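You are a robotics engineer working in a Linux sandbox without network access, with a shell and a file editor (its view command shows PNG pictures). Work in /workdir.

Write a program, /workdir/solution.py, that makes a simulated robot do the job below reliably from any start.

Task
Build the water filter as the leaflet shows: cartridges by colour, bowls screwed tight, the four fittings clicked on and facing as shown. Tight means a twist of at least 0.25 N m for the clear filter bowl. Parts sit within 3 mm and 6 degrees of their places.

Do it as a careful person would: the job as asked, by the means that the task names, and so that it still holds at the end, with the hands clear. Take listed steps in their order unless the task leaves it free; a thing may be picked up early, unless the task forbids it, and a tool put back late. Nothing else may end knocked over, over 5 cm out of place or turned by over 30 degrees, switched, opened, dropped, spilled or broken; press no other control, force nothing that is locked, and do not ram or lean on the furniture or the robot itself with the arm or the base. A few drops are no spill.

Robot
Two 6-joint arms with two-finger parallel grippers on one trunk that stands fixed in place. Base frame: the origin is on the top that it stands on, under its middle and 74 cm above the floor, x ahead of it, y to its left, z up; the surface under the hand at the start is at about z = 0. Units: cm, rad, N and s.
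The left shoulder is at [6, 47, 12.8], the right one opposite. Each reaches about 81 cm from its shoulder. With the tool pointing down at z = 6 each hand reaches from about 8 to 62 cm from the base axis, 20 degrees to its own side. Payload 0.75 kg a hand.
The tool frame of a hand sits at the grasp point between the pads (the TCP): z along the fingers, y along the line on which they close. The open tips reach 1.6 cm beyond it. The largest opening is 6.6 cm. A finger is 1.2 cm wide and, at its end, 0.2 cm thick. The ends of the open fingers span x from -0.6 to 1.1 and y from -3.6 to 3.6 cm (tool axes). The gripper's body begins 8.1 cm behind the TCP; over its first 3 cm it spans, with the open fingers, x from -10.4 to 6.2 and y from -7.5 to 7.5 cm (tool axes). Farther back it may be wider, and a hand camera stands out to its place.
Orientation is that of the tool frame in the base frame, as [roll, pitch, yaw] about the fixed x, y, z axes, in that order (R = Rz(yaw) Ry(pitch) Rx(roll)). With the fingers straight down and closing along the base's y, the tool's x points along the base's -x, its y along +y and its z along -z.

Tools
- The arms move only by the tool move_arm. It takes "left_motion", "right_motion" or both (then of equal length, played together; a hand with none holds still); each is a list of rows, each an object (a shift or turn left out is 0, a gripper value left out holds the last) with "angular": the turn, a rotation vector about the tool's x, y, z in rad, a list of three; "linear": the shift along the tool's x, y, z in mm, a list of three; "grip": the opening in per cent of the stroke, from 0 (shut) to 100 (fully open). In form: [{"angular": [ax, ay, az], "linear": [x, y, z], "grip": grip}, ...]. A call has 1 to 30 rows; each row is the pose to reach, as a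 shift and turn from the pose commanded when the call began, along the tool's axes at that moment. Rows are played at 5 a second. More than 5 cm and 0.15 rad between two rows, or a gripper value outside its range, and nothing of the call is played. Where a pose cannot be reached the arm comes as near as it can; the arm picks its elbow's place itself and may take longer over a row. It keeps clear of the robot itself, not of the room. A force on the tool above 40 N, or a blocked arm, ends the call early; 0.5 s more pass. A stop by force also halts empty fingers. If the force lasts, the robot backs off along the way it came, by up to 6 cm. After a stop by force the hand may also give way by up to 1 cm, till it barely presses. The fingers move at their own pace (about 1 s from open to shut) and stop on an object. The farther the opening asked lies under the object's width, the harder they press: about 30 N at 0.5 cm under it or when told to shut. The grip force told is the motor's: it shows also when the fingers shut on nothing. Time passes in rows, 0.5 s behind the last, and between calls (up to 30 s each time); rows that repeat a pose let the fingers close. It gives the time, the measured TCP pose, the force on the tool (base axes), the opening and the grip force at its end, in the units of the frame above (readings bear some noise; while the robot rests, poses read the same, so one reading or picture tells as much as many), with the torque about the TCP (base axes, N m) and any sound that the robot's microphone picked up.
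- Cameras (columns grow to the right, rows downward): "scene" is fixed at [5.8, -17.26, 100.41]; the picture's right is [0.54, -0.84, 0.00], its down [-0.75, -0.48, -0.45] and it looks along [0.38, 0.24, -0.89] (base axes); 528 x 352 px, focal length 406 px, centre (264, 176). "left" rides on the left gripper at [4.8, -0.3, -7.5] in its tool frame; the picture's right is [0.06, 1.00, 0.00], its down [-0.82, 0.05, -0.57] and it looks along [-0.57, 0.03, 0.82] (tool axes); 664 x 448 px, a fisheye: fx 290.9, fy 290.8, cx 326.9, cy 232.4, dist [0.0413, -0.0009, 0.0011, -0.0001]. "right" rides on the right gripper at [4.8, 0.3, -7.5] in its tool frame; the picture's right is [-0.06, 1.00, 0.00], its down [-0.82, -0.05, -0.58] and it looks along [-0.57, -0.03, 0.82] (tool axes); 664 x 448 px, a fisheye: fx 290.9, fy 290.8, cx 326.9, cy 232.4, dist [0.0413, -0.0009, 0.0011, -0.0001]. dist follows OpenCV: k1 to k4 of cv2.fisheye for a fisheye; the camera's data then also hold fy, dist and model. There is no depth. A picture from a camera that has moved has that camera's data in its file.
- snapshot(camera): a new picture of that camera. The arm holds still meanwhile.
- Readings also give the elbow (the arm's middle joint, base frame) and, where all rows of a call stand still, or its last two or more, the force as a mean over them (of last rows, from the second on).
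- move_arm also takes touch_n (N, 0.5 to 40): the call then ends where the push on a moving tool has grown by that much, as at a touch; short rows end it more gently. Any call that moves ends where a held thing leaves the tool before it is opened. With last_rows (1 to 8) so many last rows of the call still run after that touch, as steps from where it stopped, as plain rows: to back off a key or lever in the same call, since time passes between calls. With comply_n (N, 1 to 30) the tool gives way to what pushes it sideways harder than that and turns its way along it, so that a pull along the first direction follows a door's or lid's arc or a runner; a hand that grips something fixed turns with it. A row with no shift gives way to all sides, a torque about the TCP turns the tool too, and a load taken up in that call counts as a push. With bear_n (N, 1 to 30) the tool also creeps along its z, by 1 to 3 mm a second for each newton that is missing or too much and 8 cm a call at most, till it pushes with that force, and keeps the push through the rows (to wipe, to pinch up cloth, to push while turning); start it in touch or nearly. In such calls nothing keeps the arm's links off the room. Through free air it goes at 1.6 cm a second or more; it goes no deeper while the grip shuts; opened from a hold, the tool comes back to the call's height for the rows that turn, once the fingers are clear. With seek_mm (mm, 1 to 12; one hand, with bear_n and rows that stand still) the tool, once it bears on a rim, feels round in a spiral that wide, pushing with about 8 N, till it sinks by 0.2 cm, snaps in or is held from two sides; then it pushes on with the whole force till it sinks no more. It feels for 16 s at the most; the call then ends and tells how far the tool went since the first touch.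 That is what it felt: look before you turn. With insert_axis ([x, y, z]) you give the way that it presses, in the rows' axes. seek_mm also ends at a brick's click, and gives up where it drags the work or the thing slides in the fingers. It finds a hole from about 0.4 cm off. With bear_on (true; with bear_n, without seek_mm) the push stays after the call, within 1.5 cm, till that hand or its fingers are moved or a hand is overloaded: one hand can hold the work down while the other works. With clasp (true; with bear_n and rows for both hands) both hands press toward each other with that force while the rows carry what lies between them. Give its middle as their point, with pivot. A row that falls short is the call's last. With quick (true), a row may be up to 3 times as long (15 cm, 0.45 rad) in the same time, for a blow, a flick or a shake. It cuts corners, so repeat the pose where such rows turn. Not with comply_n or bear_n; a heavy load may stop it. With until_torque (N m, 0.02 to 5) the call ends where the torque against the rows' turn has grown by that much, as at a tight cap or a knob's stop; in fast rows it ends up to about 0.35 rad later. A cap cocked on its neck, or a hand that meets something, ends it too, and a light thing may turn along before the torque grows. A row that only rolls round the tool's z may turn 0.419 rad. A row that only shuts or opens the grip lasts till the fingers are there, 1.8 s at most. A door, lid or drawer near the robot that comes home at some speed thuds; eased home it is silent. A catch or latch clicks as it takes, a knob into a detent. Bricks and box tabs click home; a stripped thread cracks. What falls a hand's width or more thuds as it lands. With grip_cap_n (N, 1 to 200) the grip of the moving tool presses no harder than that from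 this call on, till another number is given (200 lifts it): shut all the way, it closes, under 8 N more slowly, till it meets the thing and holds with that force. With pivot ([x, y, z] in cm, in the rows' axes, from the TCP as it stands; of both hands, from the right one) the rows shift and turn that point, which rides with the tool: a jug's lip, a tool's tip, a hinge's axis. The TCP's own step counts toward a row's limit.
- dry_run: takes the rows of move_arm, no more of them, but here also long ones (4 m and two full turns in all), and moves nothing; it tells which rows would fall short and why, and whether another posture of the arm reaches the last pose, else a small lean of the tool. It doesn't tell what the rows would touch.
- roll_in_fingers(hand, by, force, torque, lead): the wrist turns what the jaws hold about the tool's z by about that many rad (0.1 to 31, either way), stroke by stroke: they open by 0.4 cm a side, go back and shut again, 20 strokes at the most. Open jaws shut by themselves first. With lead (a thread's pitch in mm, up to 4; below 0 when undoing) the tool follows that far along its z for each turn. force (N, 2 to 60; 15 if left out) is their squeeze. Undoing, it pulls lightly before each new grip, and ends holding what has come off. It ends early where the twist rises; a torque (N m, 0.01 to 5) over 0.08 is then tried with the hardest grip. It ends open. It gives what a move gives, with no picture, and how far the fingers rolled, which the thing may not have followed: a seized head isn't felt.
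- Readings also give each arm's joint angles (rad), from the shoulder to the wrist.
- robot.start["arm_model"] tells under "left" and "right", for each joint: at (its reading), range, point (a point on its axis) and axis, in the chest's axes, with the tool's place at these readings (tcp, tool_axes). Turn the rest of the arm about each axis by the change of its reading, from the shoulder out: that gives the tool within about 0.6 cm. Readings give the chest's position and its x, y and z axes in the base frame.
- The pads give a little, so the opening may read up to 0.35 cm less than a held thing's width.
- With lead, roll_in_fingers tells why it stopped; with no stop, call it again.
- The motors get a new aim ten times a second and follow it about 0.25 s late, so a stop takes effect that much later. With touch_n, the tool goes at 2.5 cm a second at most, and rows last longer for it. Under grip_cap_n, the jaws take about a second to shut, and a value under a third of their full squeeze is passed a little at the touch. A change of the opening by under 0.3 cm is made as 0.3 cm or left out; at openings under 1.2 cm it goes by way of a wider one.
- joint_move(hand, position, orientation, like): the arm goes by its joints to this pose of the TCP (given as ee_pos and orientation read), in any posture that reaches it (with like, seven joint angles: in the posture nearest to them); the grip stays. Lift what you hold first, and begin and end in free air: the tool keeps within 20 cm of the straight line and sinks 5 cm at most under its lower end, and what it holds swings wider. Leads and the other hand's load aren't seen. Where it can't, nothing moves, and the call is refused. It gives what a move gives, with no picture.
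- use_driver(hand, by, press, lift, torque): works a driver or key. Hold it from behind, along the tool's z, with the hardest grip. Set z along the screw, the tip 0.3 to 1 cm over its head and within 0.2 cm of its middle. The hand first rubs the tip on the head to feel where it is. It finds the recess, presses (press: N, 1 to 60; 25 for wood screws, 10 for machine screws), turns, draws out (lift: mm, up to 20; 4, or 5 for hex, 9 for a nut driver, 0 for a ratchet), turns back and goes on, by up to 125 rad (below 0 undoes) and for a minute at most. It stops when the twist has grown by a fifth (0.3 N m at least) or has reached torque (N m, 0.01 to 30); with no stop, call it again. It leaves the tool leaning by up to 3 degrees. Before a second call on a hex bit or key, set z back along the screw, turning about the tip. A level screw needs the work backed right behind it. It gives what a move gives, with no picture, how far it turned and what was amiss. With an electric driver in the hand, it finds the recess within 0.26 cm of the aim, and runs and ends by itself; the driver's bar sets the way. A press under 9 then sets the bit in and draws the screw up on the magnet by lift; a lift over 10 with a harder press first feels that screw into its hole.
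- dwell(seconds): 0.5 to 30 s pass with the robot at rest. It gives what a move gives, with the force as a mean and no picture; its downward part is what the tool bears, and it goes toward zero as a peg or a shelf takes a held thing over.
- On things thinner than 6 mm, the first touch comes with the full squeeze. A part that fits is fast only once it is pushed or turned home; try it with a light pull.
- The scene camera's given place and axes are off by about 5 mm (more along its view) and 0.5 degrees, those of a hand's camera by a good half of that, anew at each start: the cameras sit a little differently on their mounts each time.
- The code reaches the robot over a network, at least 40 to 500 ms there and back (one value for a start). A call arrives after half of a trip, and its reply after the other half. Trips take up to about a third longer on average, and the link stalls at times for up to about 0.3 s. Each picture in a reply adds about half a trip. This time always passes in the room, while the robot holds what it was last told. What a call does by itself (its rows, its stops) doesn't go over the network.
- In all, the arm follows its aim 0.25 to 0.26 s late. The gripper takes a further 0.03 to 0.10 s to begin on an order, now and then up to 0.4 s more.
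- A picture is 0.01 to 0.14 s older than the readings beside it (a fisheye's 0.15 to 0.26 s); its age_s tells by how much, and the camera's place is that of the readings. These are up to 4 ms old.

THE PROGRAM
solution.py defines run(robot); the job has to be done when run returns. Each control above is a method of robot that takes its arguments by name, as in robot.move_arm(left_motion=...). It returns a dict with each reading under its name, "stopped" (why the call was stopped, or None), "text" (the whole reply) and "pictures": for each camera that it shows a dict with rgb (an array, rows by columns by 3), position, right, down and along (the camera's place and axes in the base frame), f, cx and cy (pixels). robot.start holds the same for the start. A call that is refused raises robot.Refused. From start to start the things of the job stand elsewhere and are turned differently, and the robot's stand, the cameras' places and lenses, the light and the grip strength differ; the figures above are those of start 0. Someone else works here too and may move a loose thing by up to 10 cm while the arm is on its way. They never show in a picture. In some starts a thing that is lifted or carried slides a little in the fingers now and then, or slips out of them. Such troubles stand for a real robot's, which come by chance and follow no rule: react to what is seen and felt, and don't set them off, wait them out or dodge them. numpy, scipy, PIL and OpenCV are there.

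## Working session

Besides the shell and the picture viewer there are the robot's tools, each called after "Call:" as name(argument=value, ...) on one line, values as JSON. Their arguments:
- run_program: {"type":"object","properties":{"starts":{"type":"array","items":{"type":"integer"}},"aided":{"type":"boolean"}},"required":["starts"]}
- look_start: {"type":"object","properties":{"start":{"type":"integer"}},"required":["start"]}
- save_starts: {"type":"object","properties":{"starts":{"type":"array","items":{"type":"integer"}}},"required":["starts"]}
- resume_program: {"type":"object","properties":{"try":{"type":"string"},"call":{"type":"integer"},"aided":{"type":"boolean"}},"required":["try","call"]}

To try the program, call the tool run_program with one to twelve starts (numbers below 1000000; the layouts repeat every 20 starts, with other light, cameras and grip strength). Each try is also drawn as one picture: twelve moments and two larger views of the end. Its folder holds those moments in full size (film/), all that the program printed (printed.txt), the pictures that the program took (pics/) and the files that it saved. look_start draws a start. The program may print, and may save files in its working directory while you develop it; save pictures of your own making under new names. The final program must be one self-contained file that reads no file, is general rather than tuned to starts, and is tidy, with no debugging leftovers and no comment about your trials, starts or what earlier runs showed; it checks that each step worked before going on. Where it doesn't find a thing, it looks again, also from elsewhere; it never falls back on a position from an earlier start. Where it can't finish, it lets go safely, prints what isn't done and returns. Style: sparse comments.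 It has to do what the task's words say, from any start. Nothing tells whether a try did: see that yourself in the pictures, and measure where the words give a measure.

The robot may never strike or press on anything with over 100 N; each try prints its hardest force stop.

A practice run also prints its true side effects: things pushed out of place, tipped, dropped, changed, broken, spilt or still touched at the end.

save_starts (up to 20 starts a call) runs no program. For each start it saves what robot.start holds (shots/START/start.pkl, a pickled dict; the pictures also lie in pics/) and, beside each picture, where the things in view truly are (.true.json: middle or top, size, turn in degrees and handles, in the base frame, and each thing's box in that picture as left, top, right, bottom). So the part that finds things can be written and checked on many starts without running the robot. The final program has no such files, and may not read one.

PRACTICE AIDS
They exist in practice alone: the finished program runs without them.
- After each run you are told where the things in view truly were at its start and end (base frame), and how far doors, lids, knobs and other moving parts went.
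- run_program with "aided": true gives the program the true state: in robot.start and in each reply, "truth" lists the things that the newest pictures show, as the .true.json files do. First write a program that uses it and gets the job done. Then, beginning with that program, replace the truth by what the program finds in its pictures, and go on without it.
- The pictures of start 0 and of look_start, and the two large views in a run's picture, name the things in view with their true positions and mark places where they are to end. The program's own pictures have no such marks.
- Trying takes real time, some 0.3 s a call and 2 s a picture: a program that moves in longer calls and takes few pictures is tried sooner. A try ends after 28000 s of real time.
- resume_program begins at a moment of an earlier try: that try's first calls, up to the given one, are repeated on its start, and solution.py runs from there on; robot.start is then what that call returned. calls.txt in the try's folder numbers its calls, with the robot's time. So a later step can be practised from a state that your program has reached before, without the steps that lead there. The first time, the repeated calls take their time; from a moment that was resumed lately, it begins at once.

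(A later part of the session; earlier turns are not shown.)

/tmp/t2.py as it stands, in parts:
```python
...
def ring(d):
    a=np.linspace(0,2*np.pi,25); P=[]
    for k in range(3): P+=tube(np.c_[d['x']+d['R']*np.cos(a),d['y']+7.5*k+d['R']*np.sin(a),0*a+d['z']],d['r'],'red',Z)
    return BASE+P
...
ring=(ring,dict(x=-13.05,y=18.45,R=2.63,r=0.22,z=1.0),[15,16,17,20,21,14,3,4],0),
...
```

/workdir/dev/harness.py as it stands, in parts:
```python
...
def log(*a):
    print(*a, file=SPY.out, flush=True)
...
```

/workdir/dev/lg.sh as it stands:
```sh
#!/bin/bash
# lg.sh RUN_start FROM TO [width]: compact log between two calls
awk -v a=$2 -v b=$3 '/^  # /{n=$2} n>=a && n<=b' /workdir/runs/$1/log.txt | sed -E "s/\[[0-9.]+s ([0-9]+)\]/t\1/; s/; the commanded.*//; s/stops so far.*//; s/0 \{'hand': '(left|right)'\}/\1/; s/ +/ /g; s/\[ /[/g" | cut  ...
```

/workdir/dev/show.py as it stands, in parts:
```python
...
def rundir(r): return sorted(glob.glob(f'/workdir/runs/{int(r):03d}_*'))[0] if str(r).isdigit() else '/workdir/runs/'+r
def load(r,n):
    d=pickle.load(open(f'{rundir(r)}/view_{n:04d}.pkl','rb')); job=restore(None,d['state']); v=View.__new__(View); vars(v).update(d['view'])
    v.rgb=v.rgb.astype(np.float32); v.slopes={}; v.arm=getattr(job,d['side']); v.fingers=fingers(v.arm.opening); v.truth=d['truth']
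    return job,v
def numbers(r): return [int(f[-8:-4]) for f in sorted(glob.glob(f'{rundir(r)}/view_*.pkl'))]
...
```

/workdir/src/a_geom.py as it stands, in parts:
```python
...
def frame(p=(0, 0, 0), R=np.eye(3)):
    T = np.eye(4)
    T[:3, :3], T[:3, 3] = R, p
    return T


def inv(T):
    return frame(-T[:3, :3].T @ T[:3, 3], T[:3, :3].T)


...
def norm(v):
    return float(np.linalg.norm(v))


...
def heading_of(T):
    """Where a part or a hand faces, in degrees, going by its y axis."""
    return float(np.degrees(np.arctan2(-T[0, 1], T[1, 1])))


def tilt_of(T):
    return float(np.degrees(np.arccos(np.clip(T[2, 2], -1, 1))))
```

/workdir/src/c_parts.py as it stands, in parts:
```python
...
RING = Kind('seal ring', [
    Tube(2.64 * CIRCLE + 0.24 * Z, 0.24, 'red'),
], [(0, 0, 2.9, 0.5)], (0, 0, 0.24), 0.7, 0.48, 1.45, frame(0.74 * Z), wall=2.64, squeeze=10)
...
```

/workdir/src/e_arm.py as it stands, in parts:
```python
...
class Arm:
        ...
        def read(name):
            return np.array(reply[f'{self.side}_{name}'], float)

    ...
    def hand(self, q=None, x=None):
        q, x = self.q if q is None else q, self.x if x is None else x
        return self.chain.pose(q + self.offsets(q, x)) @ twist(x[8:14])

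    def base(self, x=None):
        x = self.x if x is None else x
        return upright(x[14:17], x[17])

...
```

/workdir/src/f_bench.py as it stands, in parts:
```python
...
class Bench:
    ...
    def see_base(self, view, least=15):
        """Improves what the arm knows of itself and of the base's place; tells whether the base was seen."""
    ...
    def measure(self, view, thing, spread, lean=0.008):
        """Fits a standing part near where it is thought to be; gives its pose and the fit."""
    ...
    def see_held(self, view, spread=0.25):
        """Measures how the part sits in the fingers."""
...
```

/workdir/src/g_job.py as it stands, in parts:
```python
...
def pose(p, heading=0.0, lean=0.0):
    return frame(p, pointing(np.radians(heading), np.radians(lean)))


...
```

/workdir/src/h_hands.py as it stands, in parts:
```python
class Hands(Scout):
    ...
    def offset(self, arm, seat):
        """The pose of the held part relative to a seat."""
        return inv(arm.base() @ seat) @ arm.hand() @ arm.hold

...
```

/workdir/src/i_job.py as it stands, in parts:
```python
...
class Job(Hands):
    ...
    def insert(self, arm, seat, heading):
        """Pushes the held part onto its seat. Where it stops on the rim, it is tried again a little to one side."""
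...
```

```bash
cd /workdir
cat > /tmp/r3.py <<'EOF'
import sys; sys.path.insert(0,'/workdir/dev')
from show import *
import re
for s in range(1,13):
    r=f'027_start{s}'; L=open(rundir(r)+'/log.txt').read().split('\n'); N=numbers(r)
    for i,l in enumerate(L):
        m=re.match(r'(\d+) seated \(left seal ring.*? \[ *2.4 +(\S+) +2.6\]\)',l)
        if not m: continue
        n=int(m[1]); 
        if n>190: continue
        seat=frame([2.4,float(m[2]),2.6]); job,v=load(r,n); arm=v.arm; job.see_base(v)
        t=min((t for t in job.things if t.kind is RING and t.seat is None),key=lambda t:norm(t.pose[:3,3]-(arm.base()@seat)[:3,3])); t.pose=arm.base()@seat
        T,f=job.measure(v,t,0.25,0.08); D=inv(arm.base()@seat)@T; H=inv(arm.base())@arm.hand()
        prev=max(k for k in N if k<n); j0,v0=load(r,prev); a0=v0.arm; pre=''
        if a0.held:
            j0.see_base(v0); j0.see_held(v0); hold=a0.hold; O=j0.offset(a0,seat); pre=f'held tilt {tilt_of(O):.1f} up {O[:2,2]} off {O[:3,3]} hold {hold[:3,3]}'
        tr=min([x for x in v.truth if 'ring' in x['name']],key=lambda x:norm(np.array(x['centre'])-T[:3,3]))
        print(s,n,m[2],f'head {heading_of(H):.0f} z {D[2,3]:.2f} xy {D[:2,3]} tilt {tilt_of(D):.0f} high side {np.degrees(np.arctan2(-D[1,2],-D[0,2]))-heading_of(H):.0f} sh {f.share:.2f} truth',tr['centre'][2],tr.get('tilt'),pre)
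EOF
OMP_NUM_THREADS=1 python3 /tmp/r3.py | sed -E 's/ +/ /g'
```

```text
1 73 -8.6 head -55 z -0.07 xy [ 0.05 -0.1 ] tilt 0 high side -1 sh 0.96 truth 3.8 0 held tilt 0.3 up [ 0. -0.] off [0.04 0.12 1.6 ] hold [ 0.7 -2.6 1.39]
1 100 0. head -15 z -0.08 xy [-0.04 -0.04] tilt 0 high side -7 sh 0.96 truth 3.8 0 held tilt 0.1 up [0. 0.] off [0.01 0. 2.07] hold [ 0.44 -2.6 1.18]
1 120 8.6 head 0 z -0.08 xy [0.06 0.03] tilt 0 high side 23 sh 0.96 truth 3.8 0 held tilt 0.3 up [ 0. -0.] off [ 0.02 -0.02 1.87] hold [ 0.36 -2.61 1.16]
2 69 -8.6 head -55 z -0.07 xy [-0. -0.1] tilt 0 high side -32 sh 0.94 truth 3.8 0 held tilt 0.2 up [ 0. -0.] off [-0.07 0.03 2.03] hold [ 0.75 -2.61 1.36]
2 112 0. head -10 z -0.09 xy [ 0.02 -0.01] tilt 1 high side -2 sh 0.95 truth 3.8 0 held tilt 0.6 up [-0. 0.01] off [-0.19 -0.13 2.24] hold [ 0.46 -2.6 1.13]
2 133 8.6 head -0 z -0.07 xy [0.01 0.03] tilt 0 high side -175 sh 0.93 truth 3.8 0 held tilt 0.4 up [-0.01 0. ] off [-0.02 -0.03 2.07] hold [ 0.39 -2.61 1.07]
3 64 -8.6 head -55 z -0.07 xy [ 0.03 -0.02] tilt 0 high side -37 sh 0.99 truth 3.8 0 held tilt 1.3 up [ 0. -0.02] off [0.12 0.12 1.88] hold [ 1.01 -2.62 1.42]
3 142 0. head -10 z -0.09 xy [ 0.05 -0.01] tilt 1 high side -6 sh 0.96 truth 3.8 0 held tilt 0.5 up [-0.01 0.01] off [ 0.02 -0.04 1.98] hold [ 0.45 -2.6 1.27]
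3 167 8.6 head 0 z -0.08 xy [-0.02 -0.07] tilt 0 high side 22 sh 0.90 truth 3.8 0 held tilt 0.3 up [-0. -0.] off [-0.03 0.06 2. ] hold [ 0.39 -2.6 1.06]
4 69 -8.6 head -55 z 0.39 xy [ 0.1 -0.2] tilt 11 high side -47 sh 0.59 truth 4.6 18 held tilt 0.2 up [0. 0.] off [0.07 0.09 2.14] hold [ 0.56 -2.6 1.23]
4 77 -8.6 head -55 z 0.65 xy [ 0.04 -0.1 ] tilt 14 high side -21 sh 0.89 truth 4.5 14 
4 138 -8.6 head -55 z 0.26 xy [-0.01 -0.04] tilt 5 high side -24 sh 0.63 truth 3.8 0 held tilt 3.0 up [0.01 0.05] off [0.17 0.09 2.26] hold [ 0.67 -2.64 1.32]
4 148 -8.6 head -55 z 0.26 xy [-0.01 -0.04] tilt 5 high side -2 sh 0.64 truth 3.8 0 
5 69 -8.6 head -55 z 0.25 xy [ 0.07 -0.39] tilt 13 high side 98 sh 0.75 truth 4.6 16 held tilt 0.1 up [ 0. -0.] off [-0.08 -0.04 1.78] hold [ 0.8 -2.61 1.36]
5 79 -8.6 head -55 z -0.08 xy [ 0.08 -0.01] tilt 0 high side -46 sh 0.89 truth 3.8 0 
5 99 0. head -10 z -0.11 xy [-0.01 -0.01] tilt 1 high side 22 sh 0.97 truth 3.8 0 held tilt 0.3 up [-0. 0.] off [-0.01 -0.04 1.94] hold [ 0.47 -2.6 1.29]
5 120 8.6 head -0 z -0.09 xy [0.09 0.05] tilt 1 high side -3 sh 0.93 truth 3.8 0 held tilt 0.2 up [ 0. -0.] off [0.05 0. 1.98] hold [ 0.39 -2.61 1.08]
6 69 -8.6 head -55 z 0.72 xy [ 0.01 -0.09] tilt 17 high side 11 sh 0.87 truth 4.6 17 held tilt 0.4 up [0.01 0. ] off [-0.17 0.15 2. ] hold [ 0.69 -2.61 1.33]
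6 78 -8.6 head -55 z 0.12 xy [ 0.07 -0.15] tilt 4 high side -0 sh 0.79 truth 4.6 17 
6 104 0. head -15 z 0.59 xy [ 0.04 -0.07] tilt 12 high side -51 sh 0.98 truth 4.5 12 held tilt 0.3 up [-0. 0.] off [ 0.06 -0.03 2.03] hold [ 0.46 -2.61 1.17]
6 112 0. head -15 z -0.11 xy [ 0.1 -0.02] tilt 1 high side -51 sh 0.93 truth 3.8 0 
6 132 8.6 head 0 z -0.11 xy [0.06 0.05] tilt 0 high side -40 sh 0.94 truth 3.8 0 held tilt 0.2 up [-0. -0.] off [-0.01 0.02 1.95] hold [ 0.39 -2.62 1.09]
7 86 -8.6 head -55 z 0.68 xy [ 0.04 -0.11] tilt 14 high side -3 sh 0.90 truth 4.6 13 held tilt 0.1 up [0. 0.] off [0.13 0.08 1.78] hold [ 0.61 -2.62 1.25]
7 96 -8.6 head -55 z 0.67 xy [ 0.05 -0.09] tilt 13 high side 2 sh 0.94 truth 4.5 13 
7 159 -8.6 head -55 z 0.27 xy [-0. -0.02] tilt 5 high side -11 sh 0.59 truth 4.2 0 held tilt 0.7 up [-0.01 -0.01] off [0.08 0.18 1.89] hold [ 0.73 -2.59 1.38]
7 167 -8.6 head -55 z 0.27 xy [ 0.03 -0.01] tilt 6 high side 7 sh 0.60 truth 4.2 0 
8 139 8.6 head -0 z -0.07 xy [0. 0.01] tilt 1 high side 155 sh 0.94 truth 3.8 0 held tilt 0.5 up [0. 0.01] off [-0.04 -0.05 2.18] hold [ 0.37 -2.61 1.19]
9 82 -8.6 head -45 z -0.06 xy [ 0.02 -0.03] tilt 0 high side -31 sh 0.98 truth 3.8 0 held tilt 0.6 up [-0.01 -0.01] off [0.01 0.05 2.04] hold [ 0.94 -2.62 1.28]
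9 105 0. head 0 z -0.09 xy [0.02 0.07] tilt 0 high side 101 sh 0.88 truth 3.8 0 held tilt 0.1 up [-0. 0.] off [0.02 0.03 2.08] hold [ 0.42 -2.6 1.23]
10 68 -8.6 head -50 z -0.08 xy [-0.05 -0.11] tilt 0 high side -54 sh 0.91 truth 3.8 0 held tilt 0.2 up [-0. -0.] off [0.01 0.1 1.99] hold [ 0.57 -2.59 1.25]
10 91 0. head 0 z 0.68 xy [ 0.01 -0.03] tilt 16 high side -106 sh 0.97 truth 4.6 16 held tilt 0.2 up [-0. 0.] off [0.05 0.09 1.97] hold [ 0.41 -2.6 1.09]
10 98 0. head -0 z 0.59 xy [ 0.01 -0. ] tilt 12 high side -178 sh 0.80 truth 4.5 13 
10 152 0. head 0 z 0.27 xy [-0.04 -0. ] tilt 5 high side -30 sh 0.73 truth 3.8 0 held tilt 0.5 up [-0.01 0.01] off [ 0.02 -0.12 2.06] hold [ 0.44 -2.6 1.15]
10 159 0. head -0 z 0.29 xy [-0.04 -0.01] tilt 4 high side -13 sh 0.76 truth 3.8 0 
11 88 -8.6 head -55 z 0.74 xy [ 0.01 -0.07] tilt 17 high side -13 sh 0.97 truth 4.6 16 held tilt 0.2 up [0. 0.] off [-0.1 0.04 1.98] hold [ 0.63 -2.59 1.24]
11 96 -8.6 head -55 z 0.71 xy [ 0.03 -0.08] tilt 16 high side 0 sh 0.97 truth 4.6 16 
12 92 0. head -40 z 0.60 xy [ 0.05 -0.06] tilt 13 high side 18 sh 0.99 truth 4.5 14 held tilt 2.8 up [ 0.05 -0.01] off [0.08 0.11 1.8 ] hold [ 0.91 -2.61 1.27]
12 102 0. head -40 z 0.62 xy [ 0.04 -0.05] tilt 13 high side -2 sh 0.96 truth 4.5 13 
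12 158 0. head -0 z 0.28 xy [0.04 0. ] tilt 6 high side -11 sh 0.62 truth 3.8 0 held tilt 1.0 up [ 0.01 -0.01] off [-0.07 0.08 1.56] hold [ 0.77 -2.65 1.56]
12 167 0. head 0 z 0.28 xy [ 0.04 -0.01] tilt 6 high side 3 sh 0.64 truth 3.8 0 
```

```bash
cd /workdir; dev/lg.sh 027_start4 612 640 190 | grep -v "travel\|settle\|fit .* base" | head -50; echo; echo ======8; grep -n "=====\|!!\|SKIP" runs/027_start8/log.txt | cut -c1-120 | head -50
```

```text
 # 612 t1229 move_arm 2 [41.28, 0.9, 12.71] F [-5.9, -13.0, -1.6] T [0.08, -0.32, 0.11] o 5.3 27.0 
612 stroke (right [2.4 0. 3. ] 120.00) -> False
 # 613 t1229 snapshot right 171
 fit 613 bowl 0.72 123 |x|=0.5 [0.03 -0.45 0.04 -0.08 -0.08 0.12]
613 watch (right) -> None
 held [41.57 -0.2 4. ] hold [4.92 0.05 7.08] tilt 0.2 truth ('clear filter bowl', [42.2, 0.3, 8.8], 138.0, 0)
613 offset (right [2.4 0. 3. ]) -> [-0.1 -0.02 0.03]
 # 614 t1231 move_arm 3 {'grip_cap_n': 200} [41.28, 1.02, 12.74] F [3.0, 8.5, 1.8] T [-0.29, 0.06, -0.16] o 6.6 0.1 
 # 615 t1236 move_arm 22 [41.92, 0.55, 12.96] F [-5.8, -5.5, -3.5] T [0.14, 0.03, -0.04] o 6.6 0.1 
 # 616 t1238 move_arm 3 {'grip_cap_n': 200} [41.96, 0.55, 12.97] F [-6.1, -6.0, -0.5] T [0.25, -0.01, -0.12] o 5.34 26.5 
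 # 617 t1242 move_arm 26 {'until_torque': 0.4} [41.88, 0.38, 13.04] F [-6.9, -5.4, 0.2] T [0.25, -0.45, -0.33] o 5.37 26.7 stopped in row 8 (right hand): the torque grew by the amount asked
 # 618 t1243 move_arm 2 [41.89, 0.38, 13.04] F [-6.7, -4.6, -0.2] T [0.3, -0.44, -0.33] o 5.37 27.2 
618 stroke (right [2.4 0. 3. ] 120.00) -> True
 # 619 t1243 snapshot right 172
 fit 619 bowl 0.69 103 |x|=0.8 [-0.13 -0.56 0.08 -0.41 0.04 0.32]
619 watch (right) -> None
 held [41.64 -0.18 3.95] hold [4.78 0.1 6.96] tilt 0.3 truth ('clear filter bowl', [42.2, 0.3, 8.8], 104.0, 0)
619 offset (right [2.4 0. 3. ]) -> [-0.02 -0.01 -0.02]
 # 620 t1246 move_arm 3 {'grip_cap_n': 200} [41.75, 0.38, 13.07] F [-6.6, -6.2, -2.1] T [0.1, -0.21, -0.07] o 6.56 0.0 
 # 621 t1247 joint_move right [41.91, 0.34, 13.11] F [1.9, 1.2, -0.5] T [-0.15, 0.26, 0.15] o 6.56 0.1 
 # 622 t1250 move_arm 10 [41.96, 0.71, 12.9] F [-8.8, -8.5, -5.0] T [0.17, -0.12, -0.15] o 6.56 0.0 
 # 623 t1252 move_arm 3 {'grip_cap_n': 200} [41.94, 0.69, 12.92] F [13.2, 10.0, 5.5] T [-0.44, 0.33, 0.36] o 5.3 26.5 
 # 624 t1263 move_arm 26 {'until_torque': 0.4} [42.99, -0.39, 12.14] F [2.3, -17.5, 0.2] T [0.36, 0.07, 0.68] o 4.69 22.3 
 # 625 t1264 move_arm 2 [43.0, -0.44, 12.16] F [-5.0, -13.3, -2.8] T [0.03, -0.34, 0.08] o 4.69 22.4 
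625 stroke (right [2.4 0. 3. ] 120.00) -> False
 # 626 t1264 snapshot right 173
 fit 626 bowl 0.47 46 |x|=2.2 [-0.19 1.04 0.53 -0.07 1.83 0.1 ]
 fit 626 bowl 0.68 79 |x|=3.3 [2.33 -0.05 -2.25 -0.13 0.23 0.12]
626 watch (right) -> None
 held [40.6 -1.47 3.97] hold [6.83 0.17 5.08] tilt 2.9 truth ('clear filter bowl', [41.5, -1.0, 8.8], 98.0, 0)
626 offset (right [2.4 0. 3. ]) -> [-1.01 -1.34 0. ]
 # 627 t1266 move_arm 3 {'grip_cap_n': 200} [42.94, -0.43, 12.23] F [-3.9, -8.5, -3.6] T [0.27, -0.04, 0.19] o 6.6 0.1 
 # 628 t1272 move_arm 22 [41.28, 1.09, 12.79] F [9.9, 12.6, 4.8] T [-0.25, 0.26, 0.09] o 6.6 0.0 
 # 629 t1274 move_arm 3 {'grip_cap_n': 200} [40.82, 1.01, 12.74] F [-6.7, -2.2, 0.2] T [0.14, 0.03, -0.15] o 4.79 26.3 
 # 630 t1275 move_arm 26 {'until_torque': 0.4} [40.59, 1.51, 12.6] F [-9.0, -5.8, -1.2] T [0.22, -0.23, -0.58] o 4.73 24.5 stopped in row 3 (right hand): the torque grew by the amount asked
 # 631 t1277 move_arm 2 [40.58, 1.51, 12.6] F [-9.2, -4.5, -1.0] T [0.17, -0.15, -0.48] o 4.73 24.0 
631 stroke (right [2.4 0. 3. ] 120.00) -> True
 # 632 t1277 snapshot right 174
 fit 632 bowl 0.46 56 |x|=1.1 [0.77 0.25 -0.39 -0.44 -0.01 0.48]
 fit 632 bowl 0.71 80 |x|=1.8 [0.89 1.19 -0.65 -0.26 0.25 0.69]
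632 watch (right) -> None
 held [41.05 -1.11 3.86] hold [6.41 -0.14 5.52] tilt 3.7 truth ('clear filter bowl', [41.5, -0.9, 8.8], 98.0, 0)
632 offset (right [2.4 0. 3. ]) -> [-0.58 -0.97 -0.11]
 # 633 t1279 move_arm 3 {'grip_cap_n': 200} [40.46, 1.43, 12.68] F [-9.1, -8.3, -3.6] T [0.09, -0.16, -0.16] o 6.6 0.1 
 # 634 t1280 joint_move right [40.61, 1.55, 12.74] F [6.5, 6.9, 1.7] T [-0.13, 0.22, 0.16] o 6.6 0.1 
 # 635 t1282 move_arm 6 [41.31, 1.15, 12.8] F [-8.0, -1.9, -1.9] T [0.2, -0.03, -0.25] o 6.6 0.1 
 # 636 t1284 move_arm 3 {'grip_cap_n': 200} [40.98, 1.06, 12.58] F [-2.1, 2.6, -0.1] T [0.04, -0.17, -0.23] o 4.83 26.9 
 # 637 t1286 move_arm 26 {'until_torque': 0.4} [40.9, 1.44, 12.48] F [-11.5, -7.1, -1.6] T [0.18, -0.15, -0.47] o 4.79 25.6 stopped in row 3 (right hand): the torque grew by the amount asked
 # 638 t1287 move_arm 2 [40.89, 1.44, 12.49] F [-10.7, -5.9, -1.2] T [0.26, -0.19, -0.47] o 4.76 25.7 
638 stroke (right [2.4 0. 3. ] 120.00) -> True

======8
143:===== seal ring [ 2.4 -8.6  2.6]
176:!! 61 travel: Lost the seal ring left the fingers
210:!! 76 travel: Lost the seal ring left the fingers
224:!! 81 pick: Lost the seal ring is not where it was
238:!! 86 pick: Lost the seal ring is not where it was
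246:!! 89 fit: Trouble the seal ring could not be fitted
247:SKIP 89 seal ring socket 3 the seal ring could not be fitted
253:===== seal ring [2.4 0.  2.6]
260:!! 93 pick: Lost the seal ring is not where it was
274:!! 98 pick: Lost the seal ring is not where it was
288:!! 103 pick: Lost the seal ring is not where it was
302:!! 108 pick: Lost the seal ring is not where it was
310:!! 111 fit: Trouble the seal ring could not be fitted
311:SKIP 111 seal ring socket 2 the seal ring could not be fitted
317:===== seal ring [2.4 8.6 2.6]
378:===== green cartridge [ 2.4 -8.6  2.6]
462:===== black cartridge [2.4 0.  2.6]
565:===== yellow cartridge [2.4 8.6 2.6]
662:===== end plug [ 2.4  -8.6   9.42]
736:!! 263 watch: Trouble the end plug is not seen in the hand
756:!! 273 pick: Lost the end plug is not where it was
783:!! 283 pick: Lost the end plug is not where it was
813:!! 294 pick: Lost the end plug is not where it was
826:!! 299 fit: Trouble the end plug could not be fitted
827:SKIP 299 end plug cartridge 3 the end plug could not be fitted
833:===== end plug [2.4  0.   9.42]
840:!! 303 pick: Lost the end plug is not where it was
859:!! 310 pick: Lost the end plug is not where it was
888:!! 321 pick: Lost the end plug is not where it was
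907:!! 328 pick: Lost the end plug is not where it was
920:!! 333 fit: Trouble the end plug could not be fitted
921:SKIP 333 end plug cartridge 2 the end plug could not be fitted
927:===== end plug [2.4  8.6  9.42]
934:!! 337 pick: Lost the end plug is not where it was
953:!! 344 pick: Lost the end plug is not where it was
983:!! 355 pick: Lost the end plug is not where it was
1007:!! 364 pick: Lost the end plug is not where it was
1031:!! 373 fit: Trouble the end plug could not be fitted
1032:SKIP 373 end plug cartridge 1 the end plug could not be fitted
1038:===== bowl [2.4 8.6 3. ]
1268:===== bowl [2.4 0.  3. ]
1380:!! 531 align: Trouble the bowl would not line up
1404:!! 546 pick: Lost the bowl is not where it was
1509:!! 596 watch: Trouble the bowl is not seen in the hand
1593:!! 637 watch: Trouble the bowl is not seen in the hand
1607:!! 645 fit: Trouble the bowl could not be fitted
1608:SKIP 645 bowl socket 2 the bowl could not be fitted
1615:===== bowl [ 2.4 -8.6  3. ]
1703:!! 683 stroke: Lost the bowl left the fingers
1853:!! 741 watch: Trouble the bowl is not seen in the hand
```

```bash
cd /workdir; dev/lg.sh 027_start8 236 303 150 | grep -v "travel\|settle\|joint_move\|offset\|watch\|snapshot" | grep -v "fit .* \(bowl\|seal\|spout\)" | head -64; python3 dev/show.py 027_start8 241 252 263 273 283 303 -s 0.7 -c 3
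```

```text
 # 236 t404 move_arm 26 [23.75, 36.33, 25.23] F [0.5, -1.8, -1.6] T [-0.1, -0.03, 0.0] o 5.2 0.2 
 # 237 t411 move_arm 30 [27.71, 11.81, 15.33] F [-5.1, -18.5, -3.5] T [0.31, 0.05, 0.05] o 3.4 0.3 
 # 238 t413 move_arm 11 [27.93, 13.21, 5.55] F [0.3, -1.6, -2.3] T [0.17, 0.04, 0.08] o 3.4 0.1 
 fit 239 base 0.72 54 |x|=2.3 
 fit 239 end plug 0.90 56 |x|=3.2 [2.7 -0.74 1.52 0.25 -0.12 0. ]
 # 242 t417 move_arm 6 [30.08, 12.64, 4.6] F [-0.3, -0.8, -2.1] T [0.28, -0.1, 0.17] o 3.4 0.1 
 fit 243 base 0.95 84 |x|=2.3 
 fit 243 end plug 0.93 76 |x|=0.6 [0.07 -0.23 -0.48 0.19 -0.03 0. ]
 # 244 t419 move_arm 3 {'grip_cap_n': 200} [30.06, 12.63, 4.63] F [-0.2, -0.6, -0.5] T [0.24, -0.13, 0.15] o 1.44 31.0 
 # 245 t421 move_arm 7 [29.9, 12.57, 7.18] F [-2.6, -10.7, -3.1] T [0.23, -0.06, 0.13] o 1.44 31.2 
 fit 246 base 0.87 94 |x|=3.6 
 fit 246 end plug 0.81 47 |x|=0.1 [-0.03 -0.12 0.05 -0.03 -0.01 0.06]
 held [31.45 12.64 3.77] hold [1.72 -0.01 3.08] tilt 0.2 truth ('blue end plug', [29.9, 13.7, 4.9], -89.0, 0)
246 pick (right end plug[31.76 12.75 1.23] 39.62 40) -> None
 # 247 t424 move_arm 10 [29.76, 12.69, 17.2] F [3.0, 12.0, 2.2] T [-0.3, 0.06, -0.12] o 1.44 31.0 
 # 248 t429 move_arm 22 [36.78, -13.84, 16.45] F [1.6, 1.4, -0.1] T [0.18, 0.05, 0.11] o 1.44 30.7 
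 fit 249 base 0.13 3 |x|=0.1 
 fit 249 end plug 0.83 49 |x|=0.2 [-0.03 0.05 -0.13 0.07 0.01 -0.02]
 held [38.38 -14.26 12.99] hold [1.71 -0.01 3.04] tilt 0.1 truth ('blue end plug', [37.7, -13.0, 14.7], -132.0, 0)
 fit 252 base 0.13 4 |x|=0.2 
 fit 252 end plug 0.81 48 |x|=0.1 [0.01 0.04 -0.03 0.06 0.03 -0. ]
 held [38.5 -14.31 12.1 ] hold [1.72 -0.01 3.03] tilt 0.2 truth ('blue end plug', [37.8, -13.0, 13.8], -131.0, 0)
257 align (right [2.4 -8.6 9.42] -0.38 1.60 0.05) -> None
 # 258 t437 move_arm 7 [36.74, -13.92, 14.45] F [-1.6, -4.1, -2.5] T [0.02, -0.07, 0.05] o 1.44 31.6 
 fit 259 base 0.35 15 |x|=3.1 
 fit 259 end plug 0.81 48 |x|=0.1 [0.01 0.06 0.01 0.09 0. -0.06]
 held [38.33 -14.31 10.99] hold [1.72 -0.02 3.03] tilt 0.2 truth ('blue end plug', [37.6, -13.0, 12.7], -131.0, 0)
 # 260 t441 move_arm 13 [36.76, -13.92, 14.02] F [-1.7, -3.6, -1.8] T [0.01, -0.07, 0.11] o 1.44 30.6 
260 press ([37.78 -14.29 13.96] 6) -> True
 fit 261 base 0.35 15 |x|=3.1 
 fit 261 end plug 0.84 49 |x|=0.1 [-0.04 0.03 0.02 0.04 0.11 -0.03]
 held [38.36 -14.26 10.54] hold [1.74 -0.02 3.02] tilt 0.3 truth ('blue end plug', [37.7, -13.0, 12.2], -131.0, 0)
 # 262 t444 move_arm 13 [36.69, -13.98, 13.85] F [0.0, 0.8, -2.9] T [0.06, -0.12, 0.1] o 1.44 30.7 
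262 press ([37.77 -14.29 13.96] 12) -> True
 fit 263 base 0.37 16 |x|=3.2 
 fit 263 end plug 0.91 21 |x|=0.2 [0.02 -0.13 0.02 -0.05 -0.08 0.09]
 fit 263 end plug 0.91 21 |x|=0.2 [-0.05 -0.14 0.12 -0.06 -0.05 0.1 ]
 held [38.29 -14.32 10.39] hold [1.74 -0.02 3.02] tilt 0.3 truth ('blue end plug', [37.6, -13.1, 12.1], -131.0, 0)
 # 264 t446 move_arm 6 [36.49, -14.09, 17.07] F [-0.6, -3.9, -3.4] T [0.23, 0.01, 0.17] o 1.44 30.6 
 # 265 t453 move_arm 28 [30.16, 12.59, 6.92] F [0.5, 5.1, -0.2] T [-0.19, 0.14, -0.11] o 1.4 31.1 
 # 268 t456 move_arm 7 [30.59, 12.75, 5.97] F [-1.3, -5.3, 4.2] T [0.04, -0.25, 0.05] o 1.4 30.8 
 # 269 t458 move_arm 3 {'grip_cap_n': 200} [30.54, 12.78, 5.96] F [1.2, 1.8, 2.2] T [0.11, 0.05, 0.03] o 3.2 0.0 
 # 270 t460 move_arm 6 [30.43, 12.88, 7.7] F [3.5, 12.8, 0.5] T [-0.27, 0.12, -0.18] o 3.2 0.1 
270 release (right) -> None
270 put_back (right) -> None
270 plan (end plug[32.07 12.98 2.55] [2.4 -8.6 9.42] 1.90 100) -> (right 40 49.83 -0.17)
 # 271 t461 move_arm 4 [30.5, 12.92, 8.46] F [2.1, 8.7, -0.2] T [-0.16, 0.01, -0.07] o 3.2 0.1 
 # 272 t463 move_arm 7 [30.71, 12.9, 7.86] F [-0.9, -5.0, -2.4] T [0.29, -0.11, 0.05] o 3.2 0.1 
 fit 273 base 0.97 68 |x|=2.6 
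 fit 273 end plug 0.26 22 |x|=2.4 [-1.82 -0.78 -1.37 -0.02 -0.05 0. ]
!! 273 pick: Lost the end plug is not where it was
 # 274 t466 move_arm 8 [30.48, 13.14, 15.45] F [3.8, 9.6, 2.9] T [-0.29, 0.19, -0.1] o 3.2 0.0 
 # 275 t470 move_arm 19 [24.32, 2.58, 19.96] F [0.2, -0.3, -1.2] T [0.15, -0.12, -0.03] o 3.2 0.1 
 fit 276 base 0.91 93 |x|=0.7 
 fit 276 end plug 0.48 11 |x|=0.6 [0.6 -0.17 0.05 -0.01 0.01 0. ]
 # 277 t472 move_arm 7 [19.11, 4.84, 19.67] F [4.3, 17.8, 6.1] T [-0.29, 0.09, 0.02] o 3.2 0.1 
 fit 278 base 0.43 34 |x|=0.8 
 # 279 t475 move_arm 10 [28.47, 1.2, 19.98] F [-5.3, -10.5, -7.6] T [0.26, -0.03, 0.0] o 3.2 0.0 
 fit 280 base 0.76 140 |x|=0.7 
 fit 280 end plug 0.68 25 |x|=0.2 [0.11 -0.03 -0.12 -0.02 0.01 0. ]
 fit 280 end plug 0.67 24 |x|=0.6 [0.25 0.54 -0.02 -0.03 0.01 0. ]
 fit 280 end plug 0.70 26 |x|=1.9 [1.92 -0.03 0.09 0. 0.01 0. ]
280 refind (right end plug[32.07 12.98 2.55]) -> end plug[31.01 13.43 1.21]
280 plan (end plug[31.01 13.43 1.21] [2.4 -8.6 9.42] 1.90 100) -> (left 50 2.67 -57.33)
```

View /workdir/v/a.png

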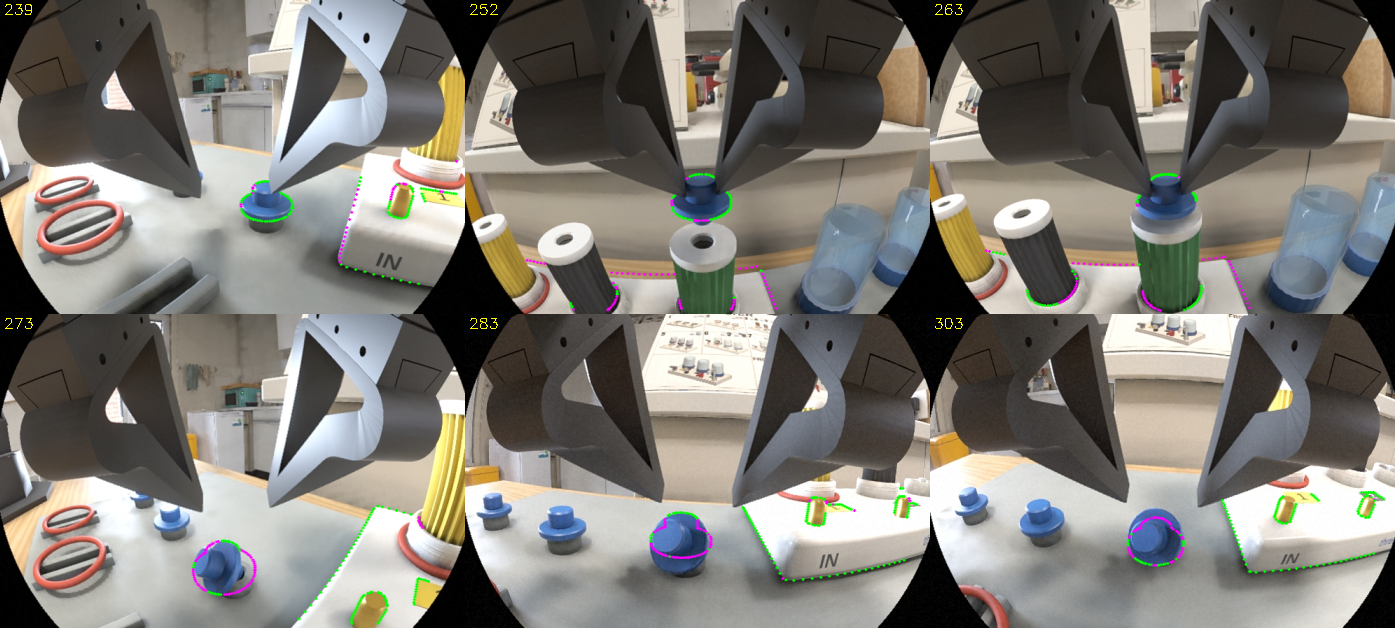

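```bash
cd /workdir; for s in 1 2 10 3 6 12; do echo "== $s"; n=$(grep -n "===== spout" runs/027_start$s/log.txt | head -1 | cut -d: -f1); tail -n +$n runs/027_start$s/log.txt | grep "offset\|snap\b\|snap \|seated\|!!\|fit .* spout\|press (\|plan\|held" | grep -v snapshot | sed -E "s/ +/ /g; s/\[ /[/g; s/#.*heard/heard/; s/\(right \[-4.41 -11.6 2.6 \]\)//; s/truth.*//; s/\|x\|=//" | cut -c1-110 | head -$([ $s = 1 -o $s = 2 ] && echo 48 || echo 12); done
```

```text
== 1
690 plan (spout[24.9 -23.54 1.23] [-4.41 -11.6 2.6 ] 2.10 100) -> (right 5 -1.91 -1.91)
 fit 694 spout 0.55 95 1.0 [-0.31 0.72 0.07 0.58 -0.13 -0.26]
!! 694 pick: Lost the spout is not where it was
 fit 697 spout 0.00 0 0.0 [0. 0. 0. 0. 0. 0.]
 fit 697 spout 0.80 66 0.9 [-0.01 0.13 0.03 0.37 -0.64 -0.49]
697 plan (spout[25.08 -23.07 1.22] [-4.41 -11.6 2.6 ] 2.10 100) -> (right 5 -1.94 -1.94)
 fit 700 spout 0.60 107 0.1 [0.02 0.01 0.03 0.05 -0.01 -0.02]
 fit 702 spout 0.93 181 1.0 [-0.21 -0.11 0.71 -0.09 0.63 0.12]
 fit 709 spout 1.00 33 0.3 [0.1 -0.31 -0.02 0.04 0. -0.01]
 held [24.94 -23.12 3.68] hold [-0.09 -0.01 4.03] tilt 5.2 
 fit 712 spout 0.92 33 0.3 [0.06 -0.33 -0.05 0.04 0.01 -0. ]
 held [30.06 -13.36 6.33] hold [-0.07 -0.02 4.03] tilt 0.0 
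712 offset  -> [0.04 -0.08 2.61]
 fit 715 spout 0.92 36 0.6 [0.07 -0.62 -0.09 0.07 0.01 -0.01]
 held [29.98 -13.27 5.44] hold [-0.05 -0.05 4.02] tilt 0.2 
715 offset  -> [-0.05 -0. 1.72]
716 offset  -> [-0.01 -0. 0.55]
 fit 717 spout 1.00 39 0.3 [0.04 -0.32 -0.05 0.04 0. -0.01]
 held [30.05 -13.28 4.28] hold [-0.04 -0.06 4.02] tilt 0.1 
717 offset  -> [0.03 -0.01 0.56]
718 press ([29.7 -13.32 7.73] 6) -> True
 fit 719 spout 1.00 42 0.1 [0.03 -0.06 0.01 0.01 -0. -0.01]
 held [30.08 -13.2 3.82] hold [-0.04 -0.06 4.02] tilt 0.2 
719 offset  -> [0.04 0.08 0.1 ]
719 offset  -> [0.04 0.08 0.1 ]
720 press ([29.7 -13.33 7.73] 14) -> True
 fit 721 spout 0.93 39 0.2 [0.02 -0.16 0.02 0.02 -0. -0. ]
 held [30.06 -13.26 3.8 ] hold [-0.03 -0.07 4.02] tilt 0.1 
721 offset  -> [0.04 0.02 0.08]
721 offset  -> [0.04 0.02 0.08]
722 press ([29.69 -13.33 7.73] 22) -> True
 fit 723 spout 0.82 27 0.4 [-0.34 0.23 -0.05 -0.02 -0. 0. ]
 held [29.9 -13.27 3.65] hold [-0.11 -0.06 4.02] tilt 0.1 
723 offset  -> [-0.12 0. -0.07]
723 offset  -> [-0.12 0. -0.07]
724 press ([29.77 -13.33 7.73] 28) -> True
 fit 725 spout 1.00 33 0.1 [0.01 0.05 -0.02 -0. 0. 0. ]
 held [29.92 -13.26 3.64] hold [-0.11 -0.06 4.02] tilt 0.1 
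725 offset  -> [-0.1 0.01 -0.08]
725 offset  -> [-0.1 0.01 -0.08]
726 press ([29.77 -13.32 7.73] 30) -> True
 fit 727 spout 1.00 36 0.2 [0.03 -0.18 -0.04 0.02 0. -0. ]
 held [29.94 -13.26 3.63] hold [-0.11 -0.07 4.01] tilt 0.0 
727 offset  -> [-0.09 0.01 -0.08]
727 offset  -> [-0.09 0.01 -0.08]
 fit 730 spout 0.65 113 1.0 [-0.9 0.08 -0. -0. -0.38 0.21]
730 seated (right spout[29.79 -13.25 3.74] [-4.41 -11.6 2.6 ]) -> [-0.23 0.01 -0. ]
 fit 731 spout 0.67 117 1.0 [-0.91 0.04 -0.01 0. -0.37 0.2 ]
== 2
728 plan (spout[30.05 -23.06 1.1 ] [-4.41 -11.6 2.6 ] 2.10 100) -> (right 5 1.23 1.23)
 fit 732 spout 0.69 122 2.6 [2.04 0.96 -0.07 0.71 0.8 -0.7 ]
 fit 736 spout 0.95 189 0.4 [0.12 -0.16 0.33 -0.12 -0.1 0.11]
 fit 741 spout 1.00 42 0.6 [0.07 -0.54 -0.11 0.06 0.01 -0. ]
 held [31.78 -22.32 3.62] hold [-0.01 -0.02 4. ] tilt 4.6 
 fit 744 spout 1.00 45 0.9 [0.18 -0.9 -0.12 0.1 0.01 -0.01]
 held [35.84 -12.33 6.07] hold [0.04 -0.06 3.99] tilt 0.3 
744 offset  -> [-0.04 0.02 2.56]
 fit 747 spout 1.00 45 0.3 [-0. -0.26 -0.07 0.03 0. -0. ]
 held [35.86 -12.43 5.17] hold [0.03 -0.07 3.99] tilt 0.3 
747 offset  -> [-0.02 -0.08 1.65]
750 offset  -> [0.04 0.01 0.68]
 fit 751 spout 1.00 45 0.1 [-0.01 -0.05 -0.05 0.01 0. -0. ]
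 held [35.9 -12.36 4.22] hold [0.03 -0.07 3.98] tilt 0.1 
751 offset  -> [0.02 -0.01 0.71]
752 press ([35.51 -12.42 7.48] 6) -> True
 fit 753 spout 1.00 45 0.6 [-0.1 0.61 0. -0.07 0. 0.01]
 held [35.9 -12.32 3.71] hold [0.01 -0.04 3.98] tilt 0.4 
753 offset  -> [0.02 0.03 0.19]
753 offset  -> [0.02 0.03 0.19]
754 press ([35.53 -12.4 7.48] 14) -> True
 fit 755 spout 1.00 45 0.3 [0.04 -0.29 -0.06 0.03 0. -0. ]
 held [35.94 -12.31 3.72] hold [0.02 -0.06 3.98] tilt 0.3 
755 offset  -> [0.06 0.05 0.2 ]
755 offset  -> [0.06 0.05 0.2 ]
756 press ([35.52 -12.41 7.48] 22) -> True
 fit 757 spout 0.80 24 0.4 [-0.43 0.02 -0.04 -0. -0.01 -0. ]
 fit 757 spout 1.00 33 0.3 [-0.13 -0.29 -0.07 0.03 0. -0.01]
 held [35.78 -12.32 3.38] hold [-0.07 -0.09 3.96] tilt 0.1 
757 offset  -> [-0.12 0.03 -0.14]
757 offset  -> [-0.12 0.03 -0.14]
758 press ([35.63 -12.44 7.47] 28) -> True
 fit 759 spout 1.00 33 0.1 [0.01 -0.1 -0.01 0.01 0. -0. ]
 held [35.82 -12.3 3.46] hold [-0.07 -0.09 3.96] tilt 0.2 
759 offset  -> [-0.07 0.06 -0.06]
759 offset  -> [-0.07 0.06 -0.06]
760 press ([35.62 -12.45 7.47] 30) -> True
 fit 761 spout 1.00 33 0.1 [-0. -0.07 -0.01 0.01 0. -0. ]
 held [35.78 -12.32 3.39] hold [-0.07 -0.09 3.96] tilt 0.3 
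761 offset  -> [-0.12 0.03 -0.13]
761 offset  -> [-0.12 0.03 -0.13]
 fit 764 spout 0.59 105 1.6 [-0.7 -0.2 0.1 -0.86 -1.12 0.27]
764 seated (right spout[35.72 -12.4 3.53] [-4.41 -11.6 2.6 ]) -> [-0.18 -0.05 0.01]
 fit 765 spout 0.58 103 1.5 [-0.68 -0.19 0.06 -0.83 -0.97 0.28]
765 seated (right spout[35.72 -12.4 3.53] [-4.41 -11.6 2.6 ]) -> [-0.17 -0.04 0. ]
 fit 766 spout 0.58 103 2.8 [-2.73 0.34 0.14 -0.36 -0.28 -0.07]
766 seated (right spout[35.21 -12.26 3.53] [-4.41 -11.6 2.6 ]) -> [-0.68 0.1 0.01]
766 plan (spout[35.21 -12.26 3.53] [-4.41 -11.6 2.6 ] 2.10 100) -> (right 5 1.21 1.21)
== 10
868 plan (spout[30.12 -19.82 0.98] [-4.41 -11.6 2.6 ] 2.10 100) -> (right 5 0.23 0.23)
 fit 872 spout 0.66 115 1.1 [0.12 0.52 0.07 0.62 -0.05 -0.8 ]
 fit 876 spout 0.82 160 0.7 [-0.07 -0.13 0.39 0.14 0.48 0.04]
 fit 881 spout 1.00 33 0.2 [0.13 0.09 0. -0.01 0. 0. ]
 held [30.25 -19.42 3.54] hold [-0.14 0. 4.05] tilt 4.9 
 fit 884 spout 0.70 21 0.2 [0.04 -0.22 0.01 0.03 0. -0. ]
 fit 884 spout 1.00 33 0.7 [0.06 -0.67 -0.02 0.07 0. 0. ]
 held [35.42 -9.12 6.12] hold [-0.09 -0.07 4.04] tilt 0.5 
884 offset  -> [0.15 0.02 2.56]
 fit 889 spout 1.00 39 0.1 [0.02 -0.12 -0.01 0.01 0. 0. ]
 held [35.36 -9.12 5.37] hold [-0.09 -0.07 4.04] tilt 0.2 
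889 offset  -> [0.11 0.03 1.81]
== 3
733 plan (spout[25.64 -25.3 0.96] [-4.41 -11.6 2.6 ] 2.10 100) -> (right 5 -0.07 -0.07)
 fit 737 spout 0.68 118 0.8 [-0.09 0.17 0.07 0.51 -0.1 -0.51]
 fit 741 spout 0.80 156 0.9 [-0.28 -0.24 0.54 -0.12 0.58 0. ]
 fit 748 spout 1.00 33 0.2 [-0.16 0.1 -0.02 -0.01 -0. 0. ]
 held [25.5 -25.14 3.44] hold [-0.14 0. 4.06] tilt 4.8 
 fit 751 spout 1.00 33 1.1 [0.17 -1.09 -0.05 0.13 0. -0.01]
 held [30.27 -15.25 6.21] hold [-0.1 -0.04 4.06] tilt 0.3 
751 offset  -> [0.12 0.02 2.61]
 fit 754 spout 1.00 30 0.2 [0.12 -0.18 -0.01 0.02 0. -0. ]
 held [30.15 -15.31 5.26] hold [-0.07 -0.05 4.06] tilt 0.3 
754 offset  -> [-0. -0.05 1.66]
758 offset  -> [-0.09 -0.01 0.7 ]
== 6
719 plan (spout[31.48 -21.05 1.04] [-4.41 -11.6 2.6 ] 2.10 100) -> (right 5 -2.20 -2.20)
 fit 723 spout 0.48 83 2.1 [-0.48 -1.66 -0.07 -0.95 -0.19 -0.8 ]
!! 723 pick: Lost the spout is not where it was
 fit 726 spout 0.00 0 0.0 [0. 0. 0. 0. 0. 0.]
 fit 726 spout 0.72 80 1.0 [0.18 -0.08 0.03 0.51 -0.57 -0.62]
726 plan (spout[31.5 -21.99 1.24] [-4.41 -11.6 2.6 ] 2.10 100) -> (right 5 -2.23 -2.23)
 fit 729 spout 0.64 115 0.3 [-0.04 0.03 0.03 0.15 0.26 -0. ]
 fit 733 spout 0.97 188 1.1 [0.06 0.13 0.89 0.1 0.55 -0. ]
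 fit 738 spout 1.00 42 0.5 [0.26 -0.46 -0.05 0.05 0.01 -0. ]
 held [31.55 -22. 3.7 ] hold [-0. -0.02 3.95] tilt 5.2 
 fit 741 spout 1.00 45 0.9 [0.21 -0.92 -0.05 0.1 0. -0.01]
 held [36.1 -12.31 6.3 ] hold [0.05 -0.05 3.95] tilt 0.4 
== 12
875 plan (spout[26.27 -25.84 1.06] [-4.41 -11.6 2.6 ] 2.10 100) -> (right 5 3.01 3.01)
 fit 879 spout 0.54 98 1.9 [1.13 1.06 -0.01 0.71 0.48 -0.56]
!! 879 pick: Lost the spout is not where it was
 fit 882 spout 0.00 0 0.0 [0. 0. 0. 0. 0. 0.]
 fit 882 spout 0.77 85 0.8 [0.08 0.02 -0.01 0.01 -0.36 -0.74]
882 plan (spout[27.25 -25.14 1.05] [-4.41 -11.6 2.6 ] 2.10 100) -> (right 5 2.97 2.97)
 fit 885 spout 0.63 107 0.6 [-0.1 0.17 0.12 0.57 0.07 -0.1 ]
 fit 887 spout 0.90 181 1.6 [-0.05 0.04 1.42 0.11 0.6 0.04]
 fit 892 spout 0.93 42 0.2 [-0. -0.23 -0.05 0.03 0. -0. ]
 held [27.13 -25.04 3.66] hold [-0.04 -0.01 3.99] tilt 5.1 
 fit 895 spout 0.93 42 1.3 [0.2 -1.23 -0.1 0.14 0.01 -0.02]
 held [32.3 -15.53 6.23] hold [0.01 -0.06 3.98] tilt 0.1 
```

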